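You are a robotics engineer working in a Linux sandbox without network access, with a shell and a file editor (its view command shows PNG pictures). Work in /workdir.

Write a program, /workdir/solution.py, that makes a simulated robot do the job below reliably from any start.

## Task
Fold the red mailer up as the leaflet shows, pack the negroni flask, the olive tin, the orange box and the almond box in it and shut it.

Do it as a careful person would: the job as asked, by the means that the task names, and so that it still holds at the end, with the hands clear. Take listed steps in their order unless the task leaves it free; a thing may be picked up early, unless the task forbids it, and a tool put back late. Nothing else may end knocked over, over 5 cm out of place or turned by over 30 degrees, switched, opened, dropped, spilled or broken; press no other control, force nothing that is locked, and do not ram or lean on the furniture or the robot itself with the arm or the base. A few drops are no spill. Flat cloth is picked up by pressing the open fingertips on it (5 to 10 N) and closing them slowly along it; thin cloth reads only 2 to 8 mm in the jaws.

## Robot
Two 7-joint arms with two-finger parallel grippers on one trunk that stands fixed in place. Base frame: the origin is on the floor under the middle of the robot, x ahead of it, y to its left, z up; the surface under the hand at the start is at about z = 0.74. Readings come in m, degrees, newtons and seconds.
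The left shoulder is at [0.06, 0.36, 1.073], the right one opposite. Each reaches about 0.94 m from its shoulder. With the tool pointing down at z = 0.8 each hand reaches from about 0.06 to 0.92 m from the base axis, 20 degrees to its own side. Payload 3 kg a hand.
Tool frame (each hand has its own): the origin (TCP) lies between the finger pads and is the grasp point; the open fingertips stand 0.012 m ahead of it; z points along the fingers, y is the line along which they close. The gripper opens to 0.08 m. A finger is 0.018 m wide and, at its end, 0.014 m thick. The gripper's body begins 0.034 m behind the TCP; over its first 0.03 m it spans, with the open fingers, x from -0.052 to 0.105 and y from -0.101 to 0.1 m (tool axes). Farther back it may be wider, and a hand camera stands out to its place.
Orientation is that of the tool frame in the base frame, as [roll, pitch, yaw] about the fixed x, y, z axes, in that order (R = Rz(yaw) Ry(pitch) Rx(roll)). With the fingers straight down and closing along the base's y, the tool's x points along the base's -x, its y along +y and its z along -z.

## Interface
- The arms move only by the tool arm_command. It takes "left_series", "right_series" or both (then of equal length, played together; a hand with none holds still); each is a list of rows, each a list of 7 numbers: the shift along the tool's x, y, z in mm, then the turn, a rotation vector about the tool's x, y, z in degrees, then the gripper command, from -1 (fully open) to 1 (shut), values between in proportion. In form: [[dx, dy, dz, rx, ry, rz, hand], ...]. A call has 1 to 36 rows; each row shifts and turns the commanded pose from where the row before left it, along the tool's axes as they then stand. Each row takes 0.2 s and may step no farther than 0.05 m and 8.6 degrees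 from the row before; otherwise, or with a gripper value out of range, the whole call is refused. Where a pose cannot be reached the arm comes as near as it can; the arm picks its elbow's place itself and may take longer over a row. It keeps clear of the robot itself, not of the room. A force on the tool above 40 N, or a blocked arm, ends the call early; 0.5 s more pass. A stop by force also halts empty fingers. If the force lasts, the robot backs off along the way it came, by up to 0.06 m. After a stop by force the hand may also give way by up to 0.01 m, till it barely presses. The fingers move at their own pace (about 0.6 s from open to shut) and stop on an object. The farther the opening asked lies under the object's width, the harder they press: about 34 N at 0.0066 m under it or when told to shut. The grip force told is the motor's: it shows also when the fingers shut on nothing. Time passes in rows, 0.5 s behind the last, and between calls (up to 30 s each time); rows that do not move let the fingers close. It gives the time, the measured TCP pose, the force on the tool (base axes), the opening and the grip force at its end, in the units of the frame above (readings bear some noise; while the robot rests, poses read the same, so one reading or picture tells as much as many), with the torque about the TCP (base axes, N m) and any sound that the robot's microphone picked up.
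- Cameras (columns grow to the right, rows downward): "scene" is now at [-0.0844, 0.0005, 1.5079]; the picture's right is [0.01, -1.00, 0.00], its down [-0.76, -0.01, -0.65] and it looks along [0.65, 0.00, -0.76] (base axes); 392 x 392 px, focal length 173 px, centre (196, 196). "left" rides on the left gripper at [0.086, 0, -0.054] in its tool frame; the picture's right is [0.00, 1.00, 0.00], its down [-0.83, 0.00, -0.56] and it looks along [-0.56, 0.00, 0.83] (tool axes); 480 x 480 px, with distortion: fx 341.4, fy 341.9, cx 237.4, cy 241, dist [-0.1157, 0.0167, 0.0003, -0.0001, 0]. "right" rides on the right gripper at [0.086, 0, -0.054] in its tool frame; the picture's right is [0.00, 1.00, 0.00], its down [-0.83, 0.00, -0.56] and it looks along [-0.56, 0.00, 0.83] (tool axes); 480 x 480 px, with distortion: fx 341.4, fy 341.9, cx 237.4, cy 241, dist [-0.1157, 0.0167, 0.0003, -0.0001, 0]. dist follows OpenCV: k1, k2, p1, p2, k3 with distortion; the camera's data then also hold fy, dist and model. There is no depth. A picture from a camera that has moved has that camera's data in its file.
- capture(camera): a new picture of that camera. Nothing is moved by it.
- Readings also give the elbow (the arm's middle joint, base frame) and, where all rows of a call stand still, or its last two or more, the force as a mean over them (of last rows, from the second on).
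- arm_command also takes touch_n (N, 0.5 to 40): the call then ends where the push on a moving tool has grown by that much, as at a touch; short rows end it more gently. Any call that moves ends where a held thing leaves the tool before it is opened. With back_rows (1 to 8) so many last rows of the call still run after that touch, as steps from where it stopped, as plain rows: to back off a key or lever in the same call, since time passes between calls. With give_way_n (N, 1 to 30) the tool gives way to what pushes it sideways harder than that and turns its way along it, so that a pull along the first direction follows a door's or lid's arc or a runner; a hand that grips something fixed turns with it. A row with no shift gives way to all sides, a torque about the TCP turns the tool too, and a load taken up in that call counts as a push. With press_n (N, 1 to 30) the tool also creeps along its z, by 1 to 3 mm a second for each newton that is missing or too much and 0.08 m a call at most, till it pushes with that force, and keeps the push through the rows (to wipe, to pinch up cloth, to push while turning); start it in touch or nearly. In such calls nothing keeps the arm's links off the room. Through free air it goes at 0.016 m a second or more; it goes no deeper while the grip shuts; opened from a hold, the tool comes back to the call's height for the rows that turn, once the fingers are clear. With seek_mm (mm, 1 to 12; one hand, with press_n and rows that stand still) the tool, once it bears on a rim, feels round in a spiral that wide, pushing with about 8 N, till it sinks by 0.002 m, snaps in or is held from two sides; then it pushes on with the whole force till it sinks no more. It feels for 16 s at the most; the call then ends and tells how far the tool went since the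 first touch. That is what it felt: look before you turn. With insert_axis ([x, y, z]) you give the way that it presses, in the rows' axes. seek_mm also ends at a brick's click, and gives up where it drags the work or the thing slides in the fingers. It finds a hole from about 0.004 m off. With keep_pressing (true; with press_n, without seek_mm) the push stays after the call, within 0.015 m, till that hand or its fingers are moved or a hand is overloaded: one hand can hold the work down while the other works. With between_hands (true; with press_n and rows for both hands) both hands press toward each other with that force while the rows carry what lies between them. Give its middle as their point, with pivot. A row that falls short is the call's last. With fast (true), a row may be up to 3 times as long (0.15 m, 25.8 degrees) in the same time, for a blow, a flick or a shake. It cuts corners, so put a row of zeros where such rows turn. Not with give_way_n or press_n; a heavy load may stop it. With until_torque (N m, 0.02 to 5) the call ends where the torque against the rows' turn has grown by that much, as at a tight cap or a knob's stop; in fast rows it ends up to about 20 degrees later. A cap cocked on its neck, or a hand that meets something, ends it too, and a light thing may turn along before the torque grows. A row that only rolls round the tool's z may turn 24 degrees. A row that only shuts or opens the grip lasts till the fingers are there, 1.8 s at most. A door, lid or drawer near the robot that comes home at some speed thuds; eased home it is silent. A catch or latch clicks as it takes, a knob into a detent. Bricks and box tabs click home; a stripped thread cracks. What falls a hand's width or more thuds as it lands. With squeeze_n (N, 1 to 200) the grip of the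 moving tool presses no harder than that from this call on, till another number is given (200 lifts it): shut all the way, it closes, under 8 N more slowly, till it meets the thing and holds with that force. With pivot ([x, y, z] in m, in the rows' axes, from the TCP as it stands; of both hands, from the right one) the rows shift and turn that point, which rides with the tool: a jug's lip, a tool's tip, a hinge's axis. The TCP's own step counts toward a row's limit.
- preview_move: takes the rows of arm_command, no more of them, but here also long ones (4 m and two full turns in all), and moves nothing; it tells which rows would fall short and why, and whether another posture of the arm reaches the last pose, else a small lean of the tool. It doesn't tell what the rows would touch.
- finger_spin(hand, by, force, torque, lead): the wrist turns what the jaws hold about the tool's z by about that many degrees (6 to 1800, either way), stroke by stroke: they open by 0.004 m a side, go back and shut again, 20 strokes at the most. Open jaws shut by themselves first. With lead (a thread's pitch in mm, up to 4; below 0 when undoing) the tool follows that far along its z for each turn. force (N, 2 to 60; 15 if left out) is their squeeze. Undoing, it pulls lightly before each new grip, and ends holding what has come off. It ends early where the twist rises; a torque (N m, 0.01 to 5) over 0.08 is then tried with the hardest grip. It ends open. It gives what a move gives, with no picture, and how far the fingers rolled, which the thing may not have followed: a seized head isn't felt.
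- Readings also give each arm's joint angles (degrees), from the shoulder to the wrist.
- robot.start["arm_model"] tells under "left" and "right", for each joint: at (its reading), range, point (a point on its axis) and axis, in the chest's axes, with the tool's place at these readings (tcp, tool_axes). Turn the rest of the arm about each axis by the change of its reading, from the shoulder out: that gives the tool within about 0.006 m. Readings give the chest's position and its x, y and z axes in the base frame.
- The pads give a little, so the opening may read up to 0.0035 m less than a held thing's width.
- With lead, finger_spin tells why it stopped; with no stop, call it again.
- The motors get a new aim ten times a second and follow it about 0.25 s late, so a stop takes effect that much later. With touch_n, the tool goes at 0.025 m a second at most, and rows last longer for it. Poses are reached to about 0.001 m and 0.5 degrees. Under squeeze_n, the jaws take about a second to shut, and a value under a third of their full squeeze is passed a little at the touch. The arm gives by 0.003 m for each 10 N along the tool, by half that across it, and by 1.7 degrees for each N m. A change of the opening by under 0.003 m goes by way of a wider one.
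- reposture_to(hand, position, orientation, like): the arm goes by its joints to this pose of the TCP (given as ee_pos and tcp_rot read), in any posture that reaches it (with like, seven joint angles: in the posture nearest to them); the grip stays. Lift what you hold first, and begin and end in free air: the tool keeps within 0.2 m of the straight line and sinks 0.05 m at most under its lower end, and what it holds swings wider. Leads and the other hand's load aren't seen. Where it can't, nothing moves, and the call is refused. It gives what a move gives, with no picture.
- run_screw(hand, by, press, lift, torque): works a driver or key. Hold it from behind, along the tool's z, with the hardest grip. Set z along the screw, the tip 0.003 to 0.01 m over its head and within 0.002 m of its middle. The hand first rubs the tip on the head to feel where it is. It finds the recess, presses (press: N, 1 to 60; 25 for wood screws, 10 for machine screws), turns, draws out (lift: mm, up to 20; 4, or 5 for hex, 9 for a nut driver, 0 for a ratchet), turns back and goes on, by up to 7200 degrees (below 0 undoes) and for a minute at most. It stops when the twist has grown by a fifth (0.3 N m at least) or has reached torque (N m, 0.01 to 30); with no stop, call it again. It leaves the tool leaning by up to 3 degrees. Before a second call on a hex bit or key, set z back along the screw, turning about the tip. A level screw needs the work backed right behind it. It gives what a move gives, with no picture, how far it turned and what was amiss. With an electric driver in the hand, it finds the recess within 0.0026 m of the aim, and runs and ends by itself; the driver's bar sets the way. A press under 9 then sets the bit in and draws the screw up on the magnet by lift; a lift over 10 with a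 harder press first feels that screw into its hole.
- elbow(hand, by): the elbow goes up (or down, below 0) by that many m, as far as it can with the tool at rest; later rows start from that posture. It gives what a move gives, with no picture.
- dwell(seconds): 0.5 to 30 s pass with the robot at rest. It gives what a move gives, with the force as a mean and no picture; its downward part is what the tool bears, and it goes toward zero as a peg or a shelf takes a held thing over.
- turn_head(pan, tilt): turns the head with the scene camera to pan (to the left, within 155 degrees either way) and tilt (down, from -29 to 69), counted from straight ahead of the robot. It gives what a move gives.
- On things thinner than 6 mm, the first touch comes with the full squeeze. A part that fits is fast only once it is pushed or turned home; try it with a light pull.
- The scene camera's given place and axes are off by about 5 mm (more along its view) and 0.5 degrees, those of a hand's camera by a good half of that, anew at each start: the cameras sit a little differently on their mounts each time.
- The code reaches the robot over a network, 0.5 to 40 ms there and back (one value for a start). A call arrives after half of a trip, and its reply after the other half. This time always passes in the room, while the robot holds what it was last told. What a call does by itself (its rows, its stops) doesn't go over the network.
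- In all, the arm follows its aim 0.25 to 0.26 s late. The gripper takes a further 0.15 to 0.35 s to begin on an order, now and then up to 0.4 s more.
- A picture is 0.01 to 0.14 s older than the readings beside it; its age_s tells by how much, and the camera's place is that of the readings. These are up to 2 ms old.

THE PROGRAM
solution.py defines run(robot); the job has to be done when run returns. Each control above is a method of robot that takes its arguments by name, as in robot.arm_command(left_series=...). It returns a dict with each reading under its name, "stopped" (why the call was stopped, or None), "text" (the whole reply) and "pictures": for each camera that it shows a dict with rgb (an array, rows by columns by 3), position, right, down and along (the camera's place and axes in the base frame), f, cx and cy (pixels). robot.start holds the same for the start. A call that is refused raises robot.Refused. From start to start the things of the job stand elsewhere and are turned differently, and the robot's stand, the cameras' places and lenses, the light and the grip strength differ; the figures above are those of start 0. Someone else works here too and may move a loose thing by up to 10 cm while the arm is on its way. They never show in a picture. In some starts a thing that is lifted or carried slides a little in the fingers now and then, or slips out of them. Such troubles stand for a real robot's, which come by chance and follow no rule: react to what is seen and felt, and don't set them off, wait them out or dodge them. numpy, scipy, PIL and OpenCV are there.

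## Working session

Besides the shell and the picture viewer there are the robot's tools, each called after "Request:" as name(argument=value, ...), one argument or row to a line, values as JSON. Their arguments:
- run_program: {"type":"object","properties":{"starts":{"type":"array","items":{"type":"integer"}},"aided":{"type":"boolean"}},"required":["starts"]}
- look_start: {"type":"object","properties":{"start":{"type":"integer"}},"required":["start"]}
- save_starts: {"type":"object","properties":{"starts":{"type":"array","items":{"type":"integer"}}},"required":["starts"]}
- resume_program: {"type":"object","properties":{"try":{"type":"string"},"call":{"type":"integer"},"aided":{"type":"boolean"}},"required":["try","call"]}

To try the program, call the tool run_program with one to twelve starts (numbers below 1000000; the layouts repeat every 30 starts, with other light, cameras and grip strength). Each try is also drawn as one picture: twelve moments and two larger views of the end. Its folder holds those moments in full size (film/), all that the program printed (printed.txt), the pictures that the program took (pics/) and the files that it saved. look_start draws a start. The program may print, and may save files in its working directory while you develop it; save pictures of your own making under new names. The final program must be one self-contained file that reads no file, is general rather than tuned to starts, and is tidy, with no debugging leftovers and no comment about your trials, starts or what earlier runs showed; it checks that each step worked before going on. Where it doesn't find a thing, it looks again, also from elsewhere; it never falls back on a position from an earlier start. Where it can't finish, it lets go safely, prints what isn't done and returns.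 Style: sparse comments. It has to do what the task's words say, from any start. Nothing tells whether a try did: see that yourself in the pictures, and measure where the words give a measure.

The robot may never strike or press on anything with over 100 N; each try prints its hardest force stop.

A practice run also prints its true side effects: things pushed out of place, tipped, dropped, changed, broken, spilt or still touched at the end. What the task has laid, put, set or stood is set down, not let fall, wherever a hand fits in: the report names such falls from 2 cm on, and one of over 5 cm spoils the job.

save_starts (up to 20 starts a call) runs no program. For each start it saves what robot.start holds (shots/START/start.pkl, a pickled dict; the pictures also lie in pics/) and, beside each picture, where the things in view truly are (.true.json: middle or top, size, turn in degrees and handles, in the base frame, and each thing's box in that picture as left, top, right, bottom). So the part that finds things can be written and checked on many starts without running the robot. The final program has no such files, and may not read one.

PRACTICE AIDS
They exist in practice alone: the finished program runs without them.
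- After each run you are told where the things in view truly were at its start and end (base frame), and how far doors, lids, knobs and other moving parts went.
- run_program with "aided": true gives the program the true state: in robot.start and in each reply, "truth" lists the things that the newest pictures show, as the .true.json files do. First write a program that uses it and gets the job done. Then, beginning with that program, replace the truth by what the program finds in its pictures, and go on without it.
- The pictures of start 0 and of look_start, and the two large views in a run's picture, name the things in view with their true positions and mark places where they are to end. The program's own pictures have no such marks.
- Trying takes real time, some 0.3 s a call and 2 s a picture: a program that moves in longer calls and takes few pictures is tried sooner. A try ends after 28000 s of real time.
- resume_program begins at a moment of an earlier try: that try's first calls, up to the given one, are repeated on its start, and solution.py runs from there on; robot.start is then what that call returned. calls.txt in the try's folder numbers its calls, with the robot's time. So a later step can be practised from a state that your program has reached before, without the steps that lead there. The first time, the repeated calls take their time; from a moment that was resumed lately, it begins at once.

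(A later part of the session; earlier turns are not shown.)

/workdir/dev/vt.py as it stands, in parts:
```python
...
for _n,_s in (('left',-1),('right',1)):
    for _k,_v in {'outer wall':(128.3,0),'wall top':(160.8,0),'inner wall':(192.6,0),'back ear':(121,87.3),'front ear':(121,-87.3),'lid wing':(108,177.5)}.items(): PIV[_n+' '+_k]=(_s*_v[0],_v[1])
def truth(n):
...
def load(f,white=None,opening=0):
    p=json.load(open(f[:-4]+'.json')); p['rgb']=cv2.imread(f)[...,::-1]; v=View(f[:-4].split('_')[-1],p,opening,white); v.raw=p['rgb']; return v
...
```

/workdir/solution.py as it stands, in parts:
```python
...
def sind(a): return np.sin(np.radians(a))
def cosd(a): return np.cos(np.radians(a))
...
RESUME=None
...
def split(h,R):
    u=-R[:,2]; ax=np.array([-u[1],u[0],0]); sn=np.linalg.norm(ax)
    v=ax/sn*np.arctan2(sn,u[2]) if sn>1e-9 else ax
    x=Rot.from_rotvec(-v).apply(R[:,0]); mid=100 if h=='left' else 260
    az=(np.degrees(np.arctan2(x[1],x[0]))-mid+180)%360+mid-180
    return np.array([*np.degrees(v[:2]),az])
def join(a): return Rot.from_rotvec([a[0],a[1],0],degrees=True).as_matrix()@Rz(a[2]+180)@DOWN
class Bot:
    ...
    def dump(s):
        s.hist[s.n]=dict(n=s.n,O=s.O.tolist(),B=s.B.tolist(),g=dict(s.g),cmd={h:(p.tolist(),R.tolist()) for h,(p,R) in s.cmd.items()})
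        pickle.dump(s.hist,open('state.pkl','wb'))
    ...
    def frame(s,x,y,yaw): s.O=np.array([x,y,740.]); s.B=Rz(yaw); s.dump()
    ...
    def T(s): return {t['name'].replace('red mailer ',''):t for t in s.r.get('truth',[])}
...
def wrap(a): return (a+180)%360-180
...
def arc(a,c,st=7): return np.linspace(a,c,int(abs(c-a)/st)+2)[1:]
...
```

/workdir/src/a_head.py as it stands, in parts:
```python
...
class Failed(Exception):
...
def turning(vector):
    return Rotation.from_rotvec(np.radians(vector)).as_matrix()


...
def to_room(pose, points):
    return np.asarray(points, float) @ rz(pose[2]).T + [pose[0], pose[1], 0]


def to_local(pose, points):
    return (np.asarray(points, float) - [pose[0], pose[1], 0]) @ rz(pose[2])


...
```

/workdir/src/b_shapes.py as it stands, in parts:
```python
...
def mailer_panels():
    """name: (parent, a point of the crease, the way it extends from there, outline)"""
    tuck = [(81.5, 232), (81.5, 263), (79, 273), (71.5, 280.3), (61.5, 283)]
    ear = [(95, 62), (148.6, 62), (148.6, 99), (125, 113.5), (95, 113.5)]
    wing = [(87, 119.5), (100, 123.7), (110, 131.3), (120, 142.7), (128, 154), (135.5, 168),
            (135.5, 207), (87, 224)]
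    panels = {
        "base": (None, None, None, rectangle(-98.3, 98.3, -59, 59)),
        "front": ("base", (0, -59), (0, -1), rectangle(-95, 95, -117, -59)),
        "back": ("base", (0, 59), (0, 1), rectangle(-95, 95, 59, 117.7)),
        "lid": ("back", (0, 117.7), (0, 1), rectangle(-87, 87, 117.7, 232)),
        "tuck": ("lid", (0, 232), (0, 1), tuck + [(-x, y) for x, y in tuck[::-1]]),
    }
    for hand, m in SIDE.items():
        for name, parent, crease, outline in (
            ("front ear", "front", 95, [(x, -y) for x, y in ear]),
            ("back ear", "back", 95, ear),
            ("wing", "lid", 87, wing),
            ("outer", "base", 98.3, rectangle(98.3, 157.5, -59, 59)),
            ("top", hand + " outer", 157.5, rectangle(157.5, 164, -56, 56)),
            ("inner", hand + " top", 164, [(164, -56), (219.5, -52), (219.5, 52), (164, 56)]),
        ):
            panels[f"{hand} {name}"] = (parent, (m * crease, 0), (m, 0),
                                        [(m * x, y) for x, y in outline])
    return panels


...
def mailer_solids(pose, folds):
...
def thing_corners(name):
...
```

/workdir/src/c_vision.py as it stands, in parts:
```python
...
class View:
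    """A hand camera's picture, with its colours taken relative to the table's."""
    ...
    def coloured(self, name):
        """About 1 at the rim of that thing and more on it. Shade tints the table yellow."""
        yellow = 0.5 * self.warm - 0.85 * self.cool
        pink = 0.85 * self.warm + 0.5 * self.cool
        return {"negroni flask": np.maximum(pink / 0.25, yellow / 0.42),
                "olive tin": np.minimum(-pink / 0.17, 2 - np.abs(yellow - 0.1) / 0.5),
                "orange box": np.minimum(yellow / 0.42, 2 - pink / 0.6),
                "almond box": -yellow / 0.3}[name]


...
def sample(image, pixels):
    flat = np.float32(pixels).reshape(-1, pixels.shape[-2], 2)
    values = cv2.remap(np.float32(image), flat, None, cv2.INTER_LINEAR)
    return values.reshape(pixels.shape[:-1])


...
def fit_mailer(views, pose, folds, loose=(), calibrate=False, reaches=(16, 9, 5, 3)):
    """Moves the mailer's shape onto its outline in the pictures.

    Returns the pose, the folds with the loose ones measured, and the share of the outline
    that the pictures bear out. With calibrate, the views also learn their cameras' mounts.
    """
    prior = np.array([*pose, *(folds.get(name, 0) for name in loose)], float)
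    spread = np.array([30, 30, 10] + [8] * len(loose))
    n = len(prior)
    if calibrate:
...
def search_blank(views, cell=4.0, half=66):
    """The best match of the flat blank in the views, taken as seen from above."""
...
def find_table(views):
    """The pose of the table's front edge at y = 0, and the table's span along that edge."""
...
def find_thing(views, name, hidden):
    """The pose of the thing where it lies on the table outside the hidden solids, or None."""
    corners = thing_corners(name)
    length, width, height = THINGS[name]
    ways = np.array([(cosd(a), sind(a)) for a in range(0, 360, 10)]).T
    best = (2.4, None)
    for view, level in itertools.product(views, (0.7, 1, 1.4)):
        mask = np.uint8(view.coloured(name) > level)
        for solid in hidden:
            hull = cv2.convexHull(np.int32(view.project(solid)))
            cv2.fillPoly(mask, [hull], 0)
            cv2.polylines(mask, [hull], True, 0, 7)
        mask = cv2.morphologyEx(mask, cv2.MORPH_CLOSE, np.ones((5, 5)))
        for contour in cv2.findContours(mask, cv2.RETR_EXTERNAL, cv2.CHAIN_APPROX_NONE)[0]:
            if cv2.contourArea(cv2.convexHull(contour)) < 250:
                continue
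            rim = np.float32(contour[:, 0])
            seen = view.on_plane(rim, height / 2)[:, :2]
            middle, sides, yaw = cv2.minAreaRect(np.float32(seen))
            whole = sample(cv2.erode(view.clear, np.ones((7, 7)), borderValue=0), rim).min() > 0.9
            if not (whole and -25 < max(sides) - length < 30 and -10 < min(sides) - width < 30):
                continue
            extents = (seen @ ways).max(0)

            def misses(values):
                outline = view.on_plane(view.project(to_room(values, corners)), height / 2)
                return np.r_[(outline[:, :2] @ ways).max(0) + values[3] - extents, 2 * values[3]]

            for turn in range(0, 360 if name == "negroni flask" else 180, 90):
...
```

```bash
cd /workdir/src; python3 - <<'E'
s=open('c_vision.py').read()
s=s.replace('''        mask = np.uint8(view.coloured(name) > level)
''','''        colour = np.float32(view.coloured(name))
        sharp = cv2.morphologyEx(colour, cv2.MORPH_GRADIENT, np.ones((5, 5))) > 0.45
        usable = sharp * cv2.erode(view.clear, np.ones((7, 7)), borderValue=0)
        mask = np.uint8(colour > level)
''').replace('''            if cv2.contourArea(cv2.convexHull(contour)) < 250:
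                continue
            rim = np.float32(contour[:, 0])
''','''            rim = np.float32(contour[:, 0])
            if cv2.contourArea(cv2.convexHull(rim)) < 250 or sample(usable, rim).mean() < 0.93:
                continue
''').replace('''            whole = sample(cv2.erode(view.clear, np.ones((7, 7)), borderValue=0), rim).min() > 0.9
            if not (whole and -25 < max''','''            if not (-25 < max''').replace("best = (2.4, None)","best = (2.8, None)")
open('c_vision.py','w').write(s)
s=open('../dev/vt.py').read().replace('(2.4, None)','(2.8, None)'); open('../dev/vt.py','w').write(s)
E
cd ..; time python3 dev/vt.py
cat > src/d_arms.py <<'E'
# ---------------------------------------------------------------- arms

TIP = 12.0
DOWN = np.diag([-1.0, 1.0, -1.0])
UP = np.array([0.0, 0.0, 1.0])
OTHER = {"left": "right", "right": "left"}


def tool(azimuth, lean=0, toward=None):
    """Fingers down and the camera out toward azimuth; the hand then leans that or another way."""
    toward = azimuth if toward is None else toward
    return rz(toward) @ ry(lean) @ rz(-toward) @ rz(azimuth + 180) @ DOWN


def at(x, y, z, orientation=None, opening=None):
    return np.array([x, y, z], float), orientation, opening


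def jaws(opening):
    return None, None, opening


PAUSE = [jaws(None)] * 2


def lean_and_azimuth(hand, R):
    """Splits an orientation so that blending two of them keeps the wrist within its range."""
    axis = np.array([R[1, 2], -R[0, 2], 0])
    sine = np.linalg.norm(axis)
    lean = axis * np.degrees(np.arctan2(sine, -R[2, 2])) / max(sine, 1e-9)
    x = turning(-lean) @ R[:, 0]
    middle = 100 if hand == "left" else 260
    return np.array([*lean[:2], wrap(np.degrees(np.arctan2(x[1], x[0])) - middle) + middle])


def row_between(start, end):
    (p0, R0, _), (p1, R1, opening) = start, end
    shift = R0.T @ (p1 - TIP * R1[:, 2] - p0 + TIP * R0[:, 2])
    turn = np.degrees(Rotation.from_matrix(R0.T @ R1).as_rotvec())
    return [float(v) for v in (*shift, *turn, np.clip(1 - opening / 40, -1, 1))]


def rows_along(start, path):
    return [row_between(a, b) for a, b in zip([start] + path, path)]


class Arms:
    """Moves the hands through stations (place, orientation, opening), given in self.frame."""

    def __init__(self, robot):
        self.robot, self.state, self.frame = robot, robot.start, ROOM
        self.aims = {hand: (*self.measured(hand), 80) for hand in HANDS}

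    def measured(self, hand):
        R = Rotation.from_euler("xyz", self.state[hand + "_tcp_rot"], degrees=True).as_matrix()
        return np.array(self.state[hand + "_ee_pos"]) * 1000 - TABLE_Z * UP + TIP * R[:, 2], R

    def aim(self, hand):
        place, R, _ = self.aims[hand]
        return to_local(self.frame, place), rz(-self.frame[2]) @ R

    def place(self, hand):
        return to_local(self.frame, self.measured(hand)[0])

    def force(self, hand):
        return rz(-self.frame[2]) @ self.state[hand + "_contact_force"]

    def opening(self, hand):
        return self.state[hand + "_grip_width"] * 1000

    def clicked(self):
        return any(line.startswith("heard") and "click" in line
                   for line in self.state["text"].splitlines())

    def renew_aim(self, hand, loaded=True):
        """Takes the aim from the readings, allowing for how far the arm gives under load."""
        place, R = self.measured(hand)
        give = R @ ([0.15, 0.15, 0.3] * (R.T @ self.state[hand + "_contact_force"]))
        self.aims[hand] = (place - give * loaded, R, self.aims[hand][2])

    def in_room(self, hand, way):
        place, R, opening = self.aims[hand]
        stations = []
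        for new_place, new_R, new_opening in way:
            place = place if new_place is None else to_room(self.frame, new_place)
            R = R if new_R is None else rz(self.frame[2]) @ new_R
            opening = opening if new_opening is None else new_opening
            stations.append((place, R, opening))
        return stations

    def path(self, hand, stations, step, turn):
        path, start = [], self.aims[hand]
        for end in stations:
            a, b = lean_and_azimuth(hand, start[1]), lean_and_azimuth(hand, end[1])
            fewest = max(np.linalg.norm(end[0] - start[0]) / step, np.linalg.norm(b - a) / turn)
            for n in itertools.count(max(1, int(np.ceil(fewest - 1e-3)))):
                blend = [(start[0] + (end[0] - start[0]) * t, a + (b - a) * t)
                         for t in np.arange(1, n + 1) / n]
                piece = [(p, turning([c[0], c[1], 0]) @ tool(c[2]), end[2]) for p, c in blend]
                sizes = np.linalg.norm(np.array(rows_along(start, piece))[:, :6].reshape(n, 2, 3), axis=2)
                if (sizes < [49.5, 8.5]).all():
                    break
            path += piece
            start = end
        return path

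    def move(self, left=(), right=(), step=40, turn=8, carrying=False, **options):
        """Returns False where it ends early: at a touch, or when what it carries is lost."""
        ways = {hand: self.in_room(hand, way) for hand, way in zip(HANDS, (left, right)) if len(way)}
        moving = list(ways)
        while ways:
            paths = {hand: self.path(hand, way, step, turn) for hand, way in ways.items()}
            length = max(map(len, paths.values()))
            paths = {hand: path + path[-1:] * (length - len(path)) for hand, path in paths.items()}
            done = min(length, 36)
            series = {hand + "_series": rows_along(self.aims[hand], path[:done])
                      for hand, path in paths.items()}
            self.state = self.robot.arm_command(**series, **options)
            self.aims.update({hand: path[done - 1] for hand, path in paths.items()})
            stopped = self.state["stopped"]
            if stopped:
                touched, lost = "as much as was asked" in stopped, "left the tool" in stopped
                for hand in paths if touched or lost else HANDS:
                    self.renew_aim(hand)
                if touched or (lost and carrying):
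                    return False
                if not lost:
                    raise Failed(stopped)
                done = min(int(re.search(r"\d+", stopped)[0]), length - 1)
            ways = {hand: path[done:] for hand, path in paths.items() if path[done:]}
        for hand in moving:
            if "press_n" in options:
                self.renew_aim(hand)
            elif np.linalg.norm(self.measured(hand)[0] - self.aims[hand][0]) > 15:
                self.renew_aim(hand)
                raise Failed(f"the {hand} hand fell short of its aim")
            elif (np.linalg.norm(self.force(hand)) < 1.6
                  and np.linalg.norm(self.state[hand + "_moment"]) < 0.08):
                self.renew_aim(hand, loaded=False)
        return True

    def go(self, hand, *way, **options):
        return self.move(**{hand: way}, **options)

    def shift(self, hand, x, y, z, **options):
        return self.go(hand, at(*(self.aim(hand)[0] + [x, y, z])), **options)

    def reposture(self, hand, station):
        """Goes there by the joints, into a posture with the elbow up and the wrist straight."""
        place, R, _ = self.in_room(hand, [station])[0]
        tcp = place - TIP * R[:, 2] + TABLE_Z * UP
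        swing = -np.degrees(np.arctan2(tcp[1] + 360 * SIDE[hand], tcp[0] - 60))
        roll = np.clip(wrap(lean_and_azimuth(hand, R)[2] + swing - 135) - 45, -209, 119)
        self.state = self.robot.reposture_to(
            hand=hand, position=(tcp / 1000).tolist(),
            orientation=Rotation.from_matrix(R).as_euler("xyz", degrees=True).tolist(),
            like=[float(v) for v in (swing, 30, 0, 125, 0, 40, roll)])
        self.renew_aim(hand, loaded=False)
        if self.state["stopped"]:
            raise Failed(self.state["stopped"])

    def bear_down(self, hand, force, most):
        """Lowers the hand, by most mm at the most, till it presses with that force."""
        while most > 0 and self.force(hand)[2] < force - 1:
            sink = np.clip((force - self.force(hand)[2]) / 3.2, 0.5, min(3, max(most, 0.5)))
            self.go(hand, at(*(self.aim(hand)[0] - sink * UP)), jaws(None))
            most -= sink

    def wait(self, seconds):
        self.state = self.robot.dwell(seconds=seconds)


E
cat > src/e_job.py <<'E'
# ---------------------------------------------------------------- hand poses at the mailer
# m is 1 on the mailer's right side and -1 on its left.

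def mirrored(m, azimuth):
    return azimuth if m > 0 else 180 - azimuth


def heading(azimuth):
    return np.array([cosd(azimuth), sind(azimuth), 0.0])


def behind_flap(crease, azimuth, angle, radius, lean):
    """The shut fingertips' corner on the outer face of a flap that opens toward azimuth."""
    out = heading(azimuth)
    corner = (np.array([*crease, 1.5]) + out * (radius * cosd(angle) + 1.5 * sind(angle))
              + UP * (radius * sind(angle) - 1.5 * cosd(angle)))
    return corner + 9 * (out * cosd(lean) - UP * sind(lean)), tool(azimuth, lean), 0


def under_tuck(angle, depth):
    """The tuck flap's edge rests that far up the side of the shut, slanting fingers."""
    y = 59 + 224 * cosd(angle) - depth * sind(55) + 9 * cosd(55)
    z = 224 * sind(angle) - depth * cosd(55) - 9 * sind(55)
    return at(-40, y, z, tool(90, 55), 0)


def from_side(m, x, y, z, lean, opening):
    """The hand reaches in from the side, camera uppermost, fingers closing along Y."""
    return at(m * x, y, z, tool(mirrored(m, 180), lean, mirrored(m, 0)), opening)


def behind_side(m, angle, roll, radius, lean, azimuth):
    """A fingertip's edge on the inner wall, which is bent by roll against the outer wall."""
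    top = (np.array([98.3, 1.5]) + 59.2 * heading(angle)[:2] + 3.25 * heading(angle + 90)[:2])
    point = top + radius * heading(angle + roll)[:2] + 4.7 * heading(angle + roll - 90)[:2]
    half = 9 * abs(cosd(azimuth)) + 14 * abs(sind(azimuth))
    x, z = point + half * np.sign(180 - lean - angle - roll) * heading(-lean)[:2]
    return at(m * x, -10, z, tool(mirrored(m, azimuth), lean, mirrored(m, 0)), 0)


def astride_side(m, x, z, lean, opening):
    """The fingers close along X, with the edge of the inner one at x, z."""
    return at(m * (x + opening / 2 * cosd(lean)), -5, z - opening / 2 * sind(lean),
              tool(270, lean, mirrored(m, 0)), opening)


def lid_flap_grip(angle, opening):
    """How far out along an upright lid's flap, and at what Y, the hand bends it to angle."""
    y = 57.5 - 38 * sind(angle) + 1.5 * cosd(angle) + opening / 2
    return 38 * cosd(angle) + 1.5 * sind(angle), y + np.interp(angle, [70, 95], [14, 3])


def astride_tuck(angle):
    """One finger on the tuck flap and one above the lid, which is shut as far as angle."""
    flap = angle + np.interp(angle, [0, 30, 55, 66, 78], [92, 98, 110, 110, 104])
    radius = np.interp(angle, [0, 15, 60, 78], [28, 33, 33, 20])
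    y = 59 - 114.3 * sind(angle) - radius * sind(flap) + 1.5 * cosd(flap)
    z = 62.1 + 114.3 * cosd(angle) + radius * cosd(flap) + 1.5 * sind(flap)
    return at(58, y + 25 * cosd(10), z + 25 * sind(10), rx(10) @ tool(180, 12), 50)


def turned(grip, about, rotation, shift=(0, 0, 0)):
    place, R = grip
    return np.array(about) + rotation @ (place - about) + shift, rotation @ R, None


# ---------------------------------------------------------------- the job

# x, y, z, azimuth and lean of the left hand; the right one mirrors it
SURVEY = [(520, 300, 365, 180, 22), (690, 310, 300, 180, 15), (600, 200, 260, 70, 5)]
SECOND_SURVEY = [(520, 440, 300, 200, 12), (720, 440, 270, 170, 10), (600, 170, 330, 150, 15)]
PACKING = [("negroni flask", -33, 0), ("orange box", 33, 0), ("olive tin", -35, 19), ("almond box", 35, 18)]
WORK_X = 610
CLEAR_Y = 400


class Job:
    def __init__(self, robot):
        self.robot, self.arms = robot, Arms(robot)
        self.white, self.mounts = {}, {hand: np.zeros(6) for hand in HANDS}
        self.edge = self.span = self.mailer = None
        self.folds, self.things = {}, {}

    def steps(self):
        return [
            ("find the mailer and the things", self.survey),
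            ("clear room for folding", self.clear_room),
            ("bring the blank to the table's edge", self.bring_to_edge),
            ("fold the front wall", self.fold_front),
            ("fold the back wall", self.fold_back),
            ("fold the right side", lambda: self.fold_side("right")),
            ("fold the left side", lambda: self.fold_side("left")),
            ("pack the four things", self.pack),
            ("fold the lid's tuck flap and wings", self.fold_lid_flaps),
            ("shut the lid", self.shut),
        ]

    # -------- looking

    def look(self, *hands):
        views = []
        for hand in hands or HANDS:
            picture = self.robot.capture(camera=hand)["pictures"][hand]
            view = View(hand, picture, self.arms.opening(hand), self.white.get(hand))
            self.white[hand], view.mount = view.white, self.mounts[hand]
            views.append(view)
        return views

    def look_over_table(self, stations):
        self.arms.frame = ROOM
        views = []
        for x, y, z, azimuth, lean in stations:
            self.arms.move(left=[at(x, y, z, tool(azimuth, -lean), 0)],
                           right=[at(x, -y, z, tool(-azimuth, -lean), 0)], step=48)
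            views += self.look()
        return views

    def find_blank(self, views, calibrate=False):
        pose, _, quality = fit_mailer(views, search_blank(views), {})
        if calibrate:
            pose, _, quality = fit_mailer(views, pose, {}, calibrate=True, reaches=(9, 6, 4, 3))
        if quality < 0.6:
            return False
        self.mailer = pose
        self.mounts.update({view.hand: view.mount for view in views})
        return True

    def locate(self, views, *loose):
        """Measures the mailer's pose and the loose folds, and takes it as the arms' frame."""
        best = (0,)
        for ring, turns in ((0, [0]), (22, [0]), (50, [-10, 10]), (90, [-10, 10])):
            for way, turn in itertools.product(range(0, 360, 45 if ring else 360), turns):
                guess = np.add(self.mailer, ring * heading(way) + turn * UP)
                pose, folds, quality = fit_mailer(views, guess, self.folds, loose)
                best = max(best, (quality, pose, folds), key=lambda fit: fit[0])
            if best[0] > 0.6:
                break
        if best[0] < 0.45:
            raise Failed("the mailer doesn't look as it should")
        _, self.mailer, self.folds = best
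        self.arms.frame = self.mailer

    def note_things(self, views, names):
        hidden = mailer_solids(self.mailer, self.folds)
        found = {name: find_thing(views, name, hidden) for name in names}
        self.things.update({name: pose for name, pose in found.items() if pose is not None})
        return [name for name in names if found[name] is None]

    def search_things(self, names):
        for station in SURVEY + SECOND_SURVEY:
            names = self.note_things(self.look_over_table([station]), names)
            if not names:
                return
        raise Failed("can't find the " + " or the ".join(names))

    def survey(self):
        views = []
        for stations in (SURVEY, SECOND_SURVEY):
            views += self.look_over_table(stations)
            table = find_table(views[:2] + views[6:8])
            if table and self.find_blank(views, calibrate=True):
                self.edge, self.span = table
                missing = self.note_things(views, THINGS)
                return missing and self.search_things(missing)
        raise Failed("can't find the blank or the table's edge")

    # -------- handling the four things

    def rise(self, hand, z):
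        self.arms.shift(hand, 0, 0, max(0, z - self.arms.aim(hand)[0][2]))

    def pull_closer(self, hand, name, outward, distance):
        arms, place = self.arms, np.array([*self.things[name][:2], THINGS[name][2] + 9 * sind(28)])
        R = tool(np.degrees(np.arctan2(-outward[1], -outward[0])), 28)
        arms.go(hand, at(*(place - 50 * outward + 70 * UP), R, 0), at(*(place + 15 * UP)))
        arms.go(hand, at(*(place - 6 * UP)), step=3, touch_n=3)
        arms.bear_down(hand, 5, 3)
        arms.shift(hand, *(-distance * outward), step=10)
        arms.shift(hand, 0, 0, 70)
        self.things[name] = self.things[name] - distance * outward

    def pick(self, name):
        """Returns the hand that now holds the thing, a little above the table."""
        arms = self.arms
        for _ in range(7):
            arms.frame = ROOM
            x, y, yaw = self.things[name]
            hand = "left" if y > 0 else "right"
            outward = np.array([x - 60, y + 360 * SIDE[hand], 0])
            reach = np.linalg.norm(outward)
            self.rise(hand, 100)
            if reach > 785:
                self.pull_closer(hand, name, outward / reach, reach - 740)
                continue
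            middle = 180 + 25 * SIDE[hand]
            arms.go(hand, at(x, y, 115, tool(wrap(yaw - middle, 90) + middle, 4), 72), step=48)
            if self.note_things(self.look(hand), [name]):
                self.search_things([name])
                continue
            if np.hypot(*(self.things[name][:2] - [x, y])) > 30:
                continue
            x, y, yaw = self.things[name]
            azimuth = lean_and_azimuth(hand, arms.aim(hand)[1])[2]
            arms.go(hand, at(x, y, 34, tool(azimuth + wrap(yaw - azimuth, 90), 4)))
            if arms.go(hand, at(x, y, 9), step=5, touch_n=5):
                arms.go(hand, jaws(0), squeeze_n=200)
                arms.go(hand, *PAUSE)
                if self.holds(hand, name) and arms.go(hand, at(x, y, 36), step=14, carrying=True):
                    if self.holds(hand, name):
                        return hand
            arms.go(hand, jaws(76), *PAUSE)
        raise Failed(f"can't get hold of the {name}")

    def holds(self, hand, name):
        return -5 < self.arms.opening(hand) - THINGS[name][1] < 3

    def set_down(self, hand, z, opening):
        """Lowers what the hand holds till it bears, near height z, and lets go."""
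        arms = self.arms
        x, y, _ = arms.aim(hand)[0]
        arms.go(hand, at(x, y, z), step=4, touch_n=3, carrying=True)
        arms.go(hand, jaws(opening), *PAUSE, *PAUSE)

    def in_the_way(self, name):
        ys = to_room(self.things[name], thing_corners(name))[:, 1]
        return ys.max() > -CLEAR_Y and ys.min() < CLEAR_Y

    def free_place(self, name):
        left = self.things[name][1] > 0
        y = min(455, self.span[1] - 35) if left else max(-455, self.span[0] + 35)
        taken = [to_room(pose, thing_corners(other)) for other, pose in self.things.items()
                 if other != name] + mailer_solids(self.mailer, self.folds)
        hulls = [cv2.convexHull(np.float32(solid[:, :2])) for solid in taken]
        near = to_room(self.edge, (0, y, 0))[0]
        for x in sorted(np.arange(near + 75, 790, 10), key=lambda x: abs(x - 540)):
            if all(cv2.pointPolygonTest(hull, (x + dx, y), True) < -62 for hull in hulls for dx in (-15, 15)):
                return x, y
        raise Failed(f"there is no room to put the {name} aside")

    def put_aside(self, name):
        arms = self.arms
        hand = self.pick(name)
        x, y = self.free_place(name)
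        if arms.go(hand, at(x, y, 36, tool(180, 4)), step=30, carrying=True) and self.holds(hand, name):
            self.set_down(hand, 8, 70)
            self.things[name] = np.array([x, y, 0])
        else:
            self.things[name] = np.array([*arms.aim(hand)[0][:2], 0])
            arms.go(hand, jaws(76), *PAUSE)
        self.rise(hand, 115)
        if self.note_things(self.look(hand), [name]):
            self.search_things([name])

    def clear_room(self):
        for _ in range(10):
            blocking = [name for name in THINGS if self.in_the_way(name)]
            if not blocking:
                return
            self.put_aside(max(blocking, key=lambda name: abs(self.things[name][1])))
        raise Failed("things keep lying in the way")

    # -------- the flat blank

    def look_at_blank(self, calibrate=False):
        arms = self.arms
        arms.frame = ROOM
        x, y, _ = to_room(self.mailer, (0, 55, 0))
        x, y = np.clip(x, 430, 640), np.clip(y, -110, 110)
        views = []
        for azimuth in (165, 15, 90) if calibrate else (90,):
            arms.move(left=[at(x + 50 * cosd(azimuth), y + 165, 215, tool(azimuth), 0)],
                      right=[at(x + 50 * cosd(azimuth), y - 165, 215, tool(-azimuth), 0)], step=48)
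            views += self.look()
        if not (self.find_blank(views, calibrate) or self.find_blank(self.look_over_table(SURVEY))):
            raise Failed("can't find the blank")

    def slide(self, via, goal, turn):
        """Both hands press on the blank, take its middle over via to goal and turn it meanwhile."""
        arms = self.arms
        start = to_room(self.mailer, (0, 55, 0))

        def both(middle, share, z):
            stations = {}
            for hand, m in SIDE.items():
                azimuth = -90 * m + turn * (share - 0.5)
                place = middle + 80 * heading(azimuth) + z * UP
                stations[hand] = [(place, tool(azimuth, 12, azimuth - 35 * m), 0)]
            return stations

        def along(a, b, shares):
            stations = [both(a + (b - a) * t, shares[0] + t * (shares[1] - shares[0]), 4.5)
                        for t in arc(0, 1, 8 / max(np.linalg.norm(b - a), 1.4 * abs(turn) * np.ptp(shares), 8))]
            return {hand: [station[hand][0] for station in stations] for hand in HANDS}

        arms.move(**both(start, 0, 60))
        arms.move(**both(start, 0, 12))
        arms.move(**both(start, 0, 4.5), step=2)
        arms.move(**along(start, via, (0, 0)))
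        arms.move(**along(via, goal, (0, 1)))
        arms.move(**both(goal, 1, 40), step=12)
        yaw = self.mailer[2] + turn
        self.mailer = np.array([*to_room((*goal[:2], yaw), (0, -55, 0))[:2], yaw])

    def bring_to_edge(self):
        yaw = self.edge[2] + 180
        hub, goal = to_room(self.edge, (150, -25, 0)), to_room(self.edge, (50, -25, 0))
        calibrated = False
        for _ in range(8):
            middle = to_room(self.mailer, (0, 55, 0))
            central = np.linalg.norm(middle - hub) < 110
            self.look_at_blank(calibrate=central and not calibrated)
            calibrated |= central
            middle, turn = to_room(self.mailer, (0, 55, 0)), wrap(yaw - self.mailer[2])
            depth, across, _ = to_local(self.edge, middle - goal + to_room(self.edge, (0, 0, 0)))
            if abs(turn) < 3 and abs(depth) < 5 and abs(across) < 20:
                return
            via = middle if np.linalg.norm(middle - hub) < 45 or abs(turn) < 25 else hub
            if abs(turn) < 25:
                self.slide(via, goal, turn)
            else:
                self.slide(via, hub, np.clip(turn, -80, 80))
        raise Failed("the blank won't slide into place")

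    # -------- front and back wall

    def hold_flat(self, hand, x, y, azimuth, lean, opening, force):
        arms, z = self.arms, CARD + 9 * sind(lean)
        arms.go(hand, at(x, y, z + 25, tool(azimuth, lean), opening), at(x, y, z + 6))
        arms.go(hand, at(x, y, z + 0.5), step=2.5)
        arms.go(hand, at(x, y, z - force / 4), step=1.6)
        arms.bear_down(hand, force, 3)

    def ease_off(self, hand, lift=25):
        place = self.arms.place(hand)
        self.arms.go(hand, at(*(place + 4 * UP)), step=4)
        self.arms.go(hand, at(*(place + lift * UP)))

    def fold_front(self):
        """The wall's end stands out over the table's edge, where a finger gets under it."""
        arms = self.arms
        arms.frame = self.mailer
        x = to_local(self.edge, to_room(self.mailer, (0, -105, 0)))[0] + 23

        def push(angle, radius=50):
            return behind_flap((x, -59), 270, angle, radius, np.interp(angle, [60, 120], [18, 22]))

        arms.move(left=[at(x, -140, 60, tool(270, 18), 0)], right=[at(-10, 40, 60, tool(90, 33), 80)])
        self.hold_flat("right", -12, 15, 90, 33, 80, 18)
        arms.go("left", at(x, -138, 0), push(-18, 68), push(-18, 56), step=15)
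        arms.go("left", *[push(a, np.interp(a, [-18, 40], [56, 50])) for a in arc(-18, 120, 7)])
        arms.go("left", *map(push, arc(120, 151, 4)))
        arms.wait(2)
        arms.go("left", *map(push, arc(151, 70, 9)))
        self.ease_off("right")
        arms.move(left=[at(x, -110, 100, None, 36)], right=[at(-40, 100, 90, None, 0), at(-60, 200, 190, tool(90))])
        arms.reposture("left", at(-25, -62, 130, tool(180)))
        self.folds["front"] = 82
        self.locate(self.look(), "front")
        if self.folds["front"] < 65:
            raise Failed("the front wall doesn't stay up")

    def pinch_front(self, hand, x, z, lean):
        arms, R = self.arms, tool(mirrored(SIDE[hand], 0), lean)
        y = -59 - z / np.tan(np.radians(min(self.folds["front"], 90)))
        place = np.array([x, y, z])
        arms.go(hand, (place - 55 * R[:, 2], R, 40), *PAUSE)
        arms.go(hand, at(x, y, z), step=20)
        arms.go(hand, at(x, -59, z, None, 12))
        arms.go(hand, jaws(0), squeeze_n=200)
        arms.go(hand, *PAUSE)
        self.folds["front"] = 90

    def unpinch(self, hand):
        arms = self.arms
        arms.go(hand, jaws(55))
        place, R = arms.aim(hand)
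        arms.go(hand, at(*(place - [0, 8, 0])), at(*(place - [0, 8, 0] - 60 * R[:, 2])))

    def carry(self, hand, goal):
        """Slides the pinched mailer to the goal pose."""
        arms, grip = self.arms, self.arms.aim(hand)
        shift, turn = to_local(self.mailer, (*goal[:2], 0)), wrap(goal[2] - self.mailer[2])
        n = int(1.4 * max(abs(turn) / 5, np.linalg.norm(shift) / 25)) + 3
        shares = (1 - np.cos(np.linspace(0, np.pi, n + 1)[1:])) / 2
        arms.shift(hand, 0, 0, 2)
        kept = arms.go(hand, *[turned(grip, (0, 0, 0), rz(turn * t), shift * t + 2 * UP) for t in shares],
                       carrying=True)
        place, R = arms.aims[hand][:2]
        yaw = np.degrees(np.arctan2(*(R @ grip[1].T)[1::-1, 0]))
        arms.frame = self.mailer = np.array([*(place - rz(yaw) @ grip[0])[:2], yaw])
        arms.shift(hand, 0, 0, -2)
        return kept

    def fold_back(self):
        """Tilting the blank lifts the lid's far edge, so that the other hand gets under it."""
        arms = self.arms
        self.pinch_front("left", -25, 27, 0)
        arms.go("right", at(-60, 240, 160, tool(90), 0))
        self.carry("left", (max(to_room(self.edge, (60, 120, 0))[0], 425), 120, 180))
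        grip, under = arms.aim("left"), under_tuck(18, 16)

        def tilted(angle, y, z):
            return turned(grip, (0, -59, 0), rx(angle), (0, y, z))

        def push(angle, y=54, last=(52, 18)):
            return behind_flap((-40, y), 90, angle, np.interp(angle, [35, 70, 100, 125], [215, 185, 100, last[0]]),
                               np.interp(angle, [80, 140], [55, last[1]]))

        def crease(angle):
            return push(angle, 51, (54, 12))

        arms.move(left=[tilted(0, 0, 30), tilted(43, -8, 115)],
                  right=[at(*(under[0] + [0, 45, 40]), *under[1:]), at(*(under[0] + [0, 45, 0]))])
        arms.wait(0.7)
        arms.go("right", under)
        arms.go("left", tilted(36, -10, 75), tilted(15, -8, 40), tilted(0, -1, 1), step=20, turn=4)
        self.unpinch("left")
        arms.go("left", at(-151, -22, 90, tool(180, 32), 30))
        self.hold_flat("left", -151, -22, 180, 32, 30, 20)
        arms.go("right", *[under_tuck(a, np.interp(a, [18, 35], [16, 12])) for a in arc(18, 35, 4)])
        arms.go("right", *map(push, arc(35, 125, 5)))
        arms.go("right", *map(crease, arc(125, 142, 4)))
        arms.go("right", *PAUSE * 10, press_n=28)
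        arms.go("right", *map(crease, arc(150, 70, 7)))
        self.ease_off("left")
        arms.move(left=[at(-175, -40, 110), at(-110, -62, 150, tool(180), 40)],
                  right=[at(-40, 200, 290, tool(90, -12))])
        self.folds.update({"front": 81, "back": 82, "left back ear": -15, "right back ear": -15})
        self.locate(self.look(), "front", "back")
        if self.folds["back"] < 65:
            raise Failed("the back wall doesn't stay up")

    # -------- the side walls

    def viewpoint(self, hand):
        m = SIDE[hand]
        return at(m * 135, -65, 215, tool(mirrored(m, -20), 4), 0)

    def take_hold(self, hand):
        """That hand pinches the front wall and bears down, with the mailer at the work place."""
        arms, other = self.arms, OTHER[hand]
        if hand == "left":
            self.pinch_front(hand, -65, 27, 20)
            arms.go(other, at(0, 420, 240))
            x = np.clip(WORK_X, self.edge[0] + 120, self.edge[0] + 285)
            self.carry(hand, (x, 0, -90))
        else:
            arms.move(right=[at(100, -50, 100, tool(0, 20), 40)])
            self.pinch_front(hand, 60, 30, 20)
        arms.shift(hand, 0, 0, -4, step=2)
        arms.go(other, at(SIDE[other] * 260, -120, 215, tool(mirrored(SIDE[other], -50))), self.viewpoint(other))
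        self.locate(self.look(other), "back")

    def fold_ears(self, hand):
        arms, m = self.arms, SIDE[hand]

        def reach(x, y, opening):
            return from_side(m, x, y, 27, 61, opening)

        arms.go(hand, from_side(m, 230, 0, 90, 61, 80))
        for end, astride, y, x in ((-1, -42, -4, 108), (1, 50, 12, 114)):
            arms.go(hand, reach(175, astride, 80), reach(140, astride, 80), step=30)
            arms.go(hand, reach(138, y + 24 * end, 70), reach(132, y + 10 * end, 44), reach(122, y, 26),
                    reach(x, y, 26), *PAUSE, step=8)
            arms.go(hand, reach(165, y, 30))
        arms.go(hand, reach(165, 4, 70), *PAUSE, reach(134, 4, 70))
        arms.go(hand, reach(122, 3, 56), reach(108, 2, 40), reach(90, 2, 40), step=6)
        arms.go(hand, reach(70, 2, 54), *PAUSE, *PAUSE, step=5)
        arms.go(hand, reach(165, 0, 40))

    def raise_side(self, hand):
        """The holding hand tips the mailer, so that this one gets under the side flap."""
        arms, m, other = self.arms, SIDE[hand], OTHER[hand]
        place, R = arms.aim(other)
        grip = place + 4 * UP, R

        def front_at(angle, z):
            return turned(grip, (0, -59, 1.5), rx(90 - angle), z * UP)

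        def push(angle):
            return behind_side(m, angle, 0, 40, np.interp(angle, [60, 90], [52, 40]),
                               np.interp(angle, [35, 75], [180, 270]))

        tipped = turned(grip, (place[0], -59, 0), ry(-5 * m) @ rx(8), 20 * UP)
        arms.move(**{hand: [from_side(m, 250, 0, 30, 52, 0), from_side(m, 245, 0, 14, 52, 0)],
                     other: [front_at(90, 0), tipped]}, step=20, turn=4)
        arms.go(hand, from_side(m, 205, 0, 14, 52, 0), step=20)
        arms.go(other, front_at(84, 0), front_at(84, -4), step=8, turn=3)
        arms.go(hand, *map(push, arc(8, 60, 6)))
        arms.go(other, front_at(90, -4), turn=2)
        arms.go(hand, *map(push, arc(60, 90, 6)))

    def roll_inner_wall(self, hand):
        arms, m, other = self.arms, SIDE[hand], OTHER[hand]

        def nip(*pose):
            return astride_side(m, *pose)

        def at_wing(x, y, z):
            return from_side(-m, x, y, z, 58, 0)

        arms.go(hand, *[behind_side(m, 90, a, 45, 40 - a / 4, 270) for a in arc(0, 30, 6)])
        arms.go(hand, nip(92, 88, 28, 0), nip(86, 88, 25, 54), *PAUSE, step=5)
        arms.go(hand, nip(68, 78, 20, 54), nip(54, 64, 18, 54), nip(53, 52, 10, 50), step=6)

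        # The other hand sets the back wall upright, so that the inner wall clears its ear.
        arms.shift(other, 0, 0, 4, step=4)
        arms.go(other, jaws(40), *PAUSE)
        place, R = arms.aim(other)
        arms.go(other, at(*(place - 60 * R[:, 2])), at(-220 * m, -50, 130, tool(270, 30, mirrored(m, 180)), 0),
                at_wing(190, 60, 125), at_wing(175, 135, 125), at_wing(122, 135, 125))
        arms.go(other, at_wing(122, 100, 128), at_wing(122, 73, 128), step=9)
        arms.go(hand, nip(58, 39, 5, 44), nip(68, 29, 0, 33), nip(77, 25, 0, 24), step=4)
        seated = self.seat_tabs(hand)
        arms.go(hand, at(95 * m, -5, 22), step=4)
        arms.go(hand, jaws(40), *PAUSE, squeeze_n=200)
        arms.go(hand, at(95 * m, -5, 85))
        arms.go(other, at_wing(122, 110, 128), at_wing(200, 110, 128), step=15)
        return seated

    def seat_tabs(self, hand):
        """Squeezes the double wall and presses it down till its tabs click into the base."""
        arms, x = self.arms, 95 * SIDE[hand]
        for _ in range(3):
            for way, squeeze in (([at(x, -5, 22, None, 0), *PAUSE * 3], 200), (PAUSE * 2, 5),
                                 ([at(x, -5, 6), *PAUSE], 5), ([jaws(12), *PAUSE, at(x, -5, 5), *PAUSE], 5)):
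                arms.go(hand, *way, step=2, squeeze_n=squeeze)
                if arms.clicked():
                    return True
            arms.go(hand, at(x, -5, 22), step=4)
        return False

    def fold_side(self, hand):
        self.take_hold(OTHER[hand])
        self.fold_ears(hand)
        self.raise_side(hand)
        if not self.roll_inner_wall(hand):
            raise Failed("the tabs don't click into their slots")
        self.folds.update({f"{hand} {name}": 90 for name in ("front ear", "back ear", "outer", "top", "inner")})
        self.folds.update(front=88, back=87)
        self.look_at_box("front", "back")

    def look_at_box(self, *loose):
        arms = self.arms
        arms.frame = self.mailer
        for hand in HANDS:
            if arms.aim(hand)[0][1] > 0:
                arms.go(hand, at(SIDE[hand] * 220, -20, 160))
        arms.move(**{hand: [self.viewpoint(hand)] for hand in HANDS})
        self.locate(self.look(), *loose)

    # -------- packing

    def pack_one(self, name, x, below):
        arms = self.arms
        hand = self.pick(name)
        m = SIDE[hand]
        arms.frame = self.mailer
        side = min(230, m * arms.aim(hand)[0][0])
        if (arms.go(hand, at(m * side, -10, 36, tool(270, 4)), at(m * 140, 0, 82), step=30, carrying=True)
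                and arms.go(hand, at(x, 4, 82), step=25, carrying=True)
                and arms.go(hand, at(x, 4, 72), *PAUSE, carrying=True) and self.holds(hand, name)):
            self.set_down(hand, max(17, CARD + below + 7), THINGS[name][1] + 4)
            arms.go(hand, at(x, 0, 90), step=20)
            arms.go(hand, at(m * 250, -40, 115))
            return True
        self.rise(hand, 100)
        return False

    def pack(self):
        for hand, m in SIDE.items():
            self.arms.go(hand, at(m * 260, -40, 170, tool(270)))
        for name, x, below in PACKING:
            for _ in range(4):
                if self.pack_one(name, x, below):
                    break
                self.search_things([name])
            else:
                raise Failed(f"the {name} keeps slipping")
            del self.things[name]
        self.look_at_box("back")

    # -------- the lid

    def fold_tuck(self):
        """Leaves the flap springy: pressing on the front wall, it is what keeps the lid shut."""
        arms = self.arms

        def at_wing(x, opening, z=130):
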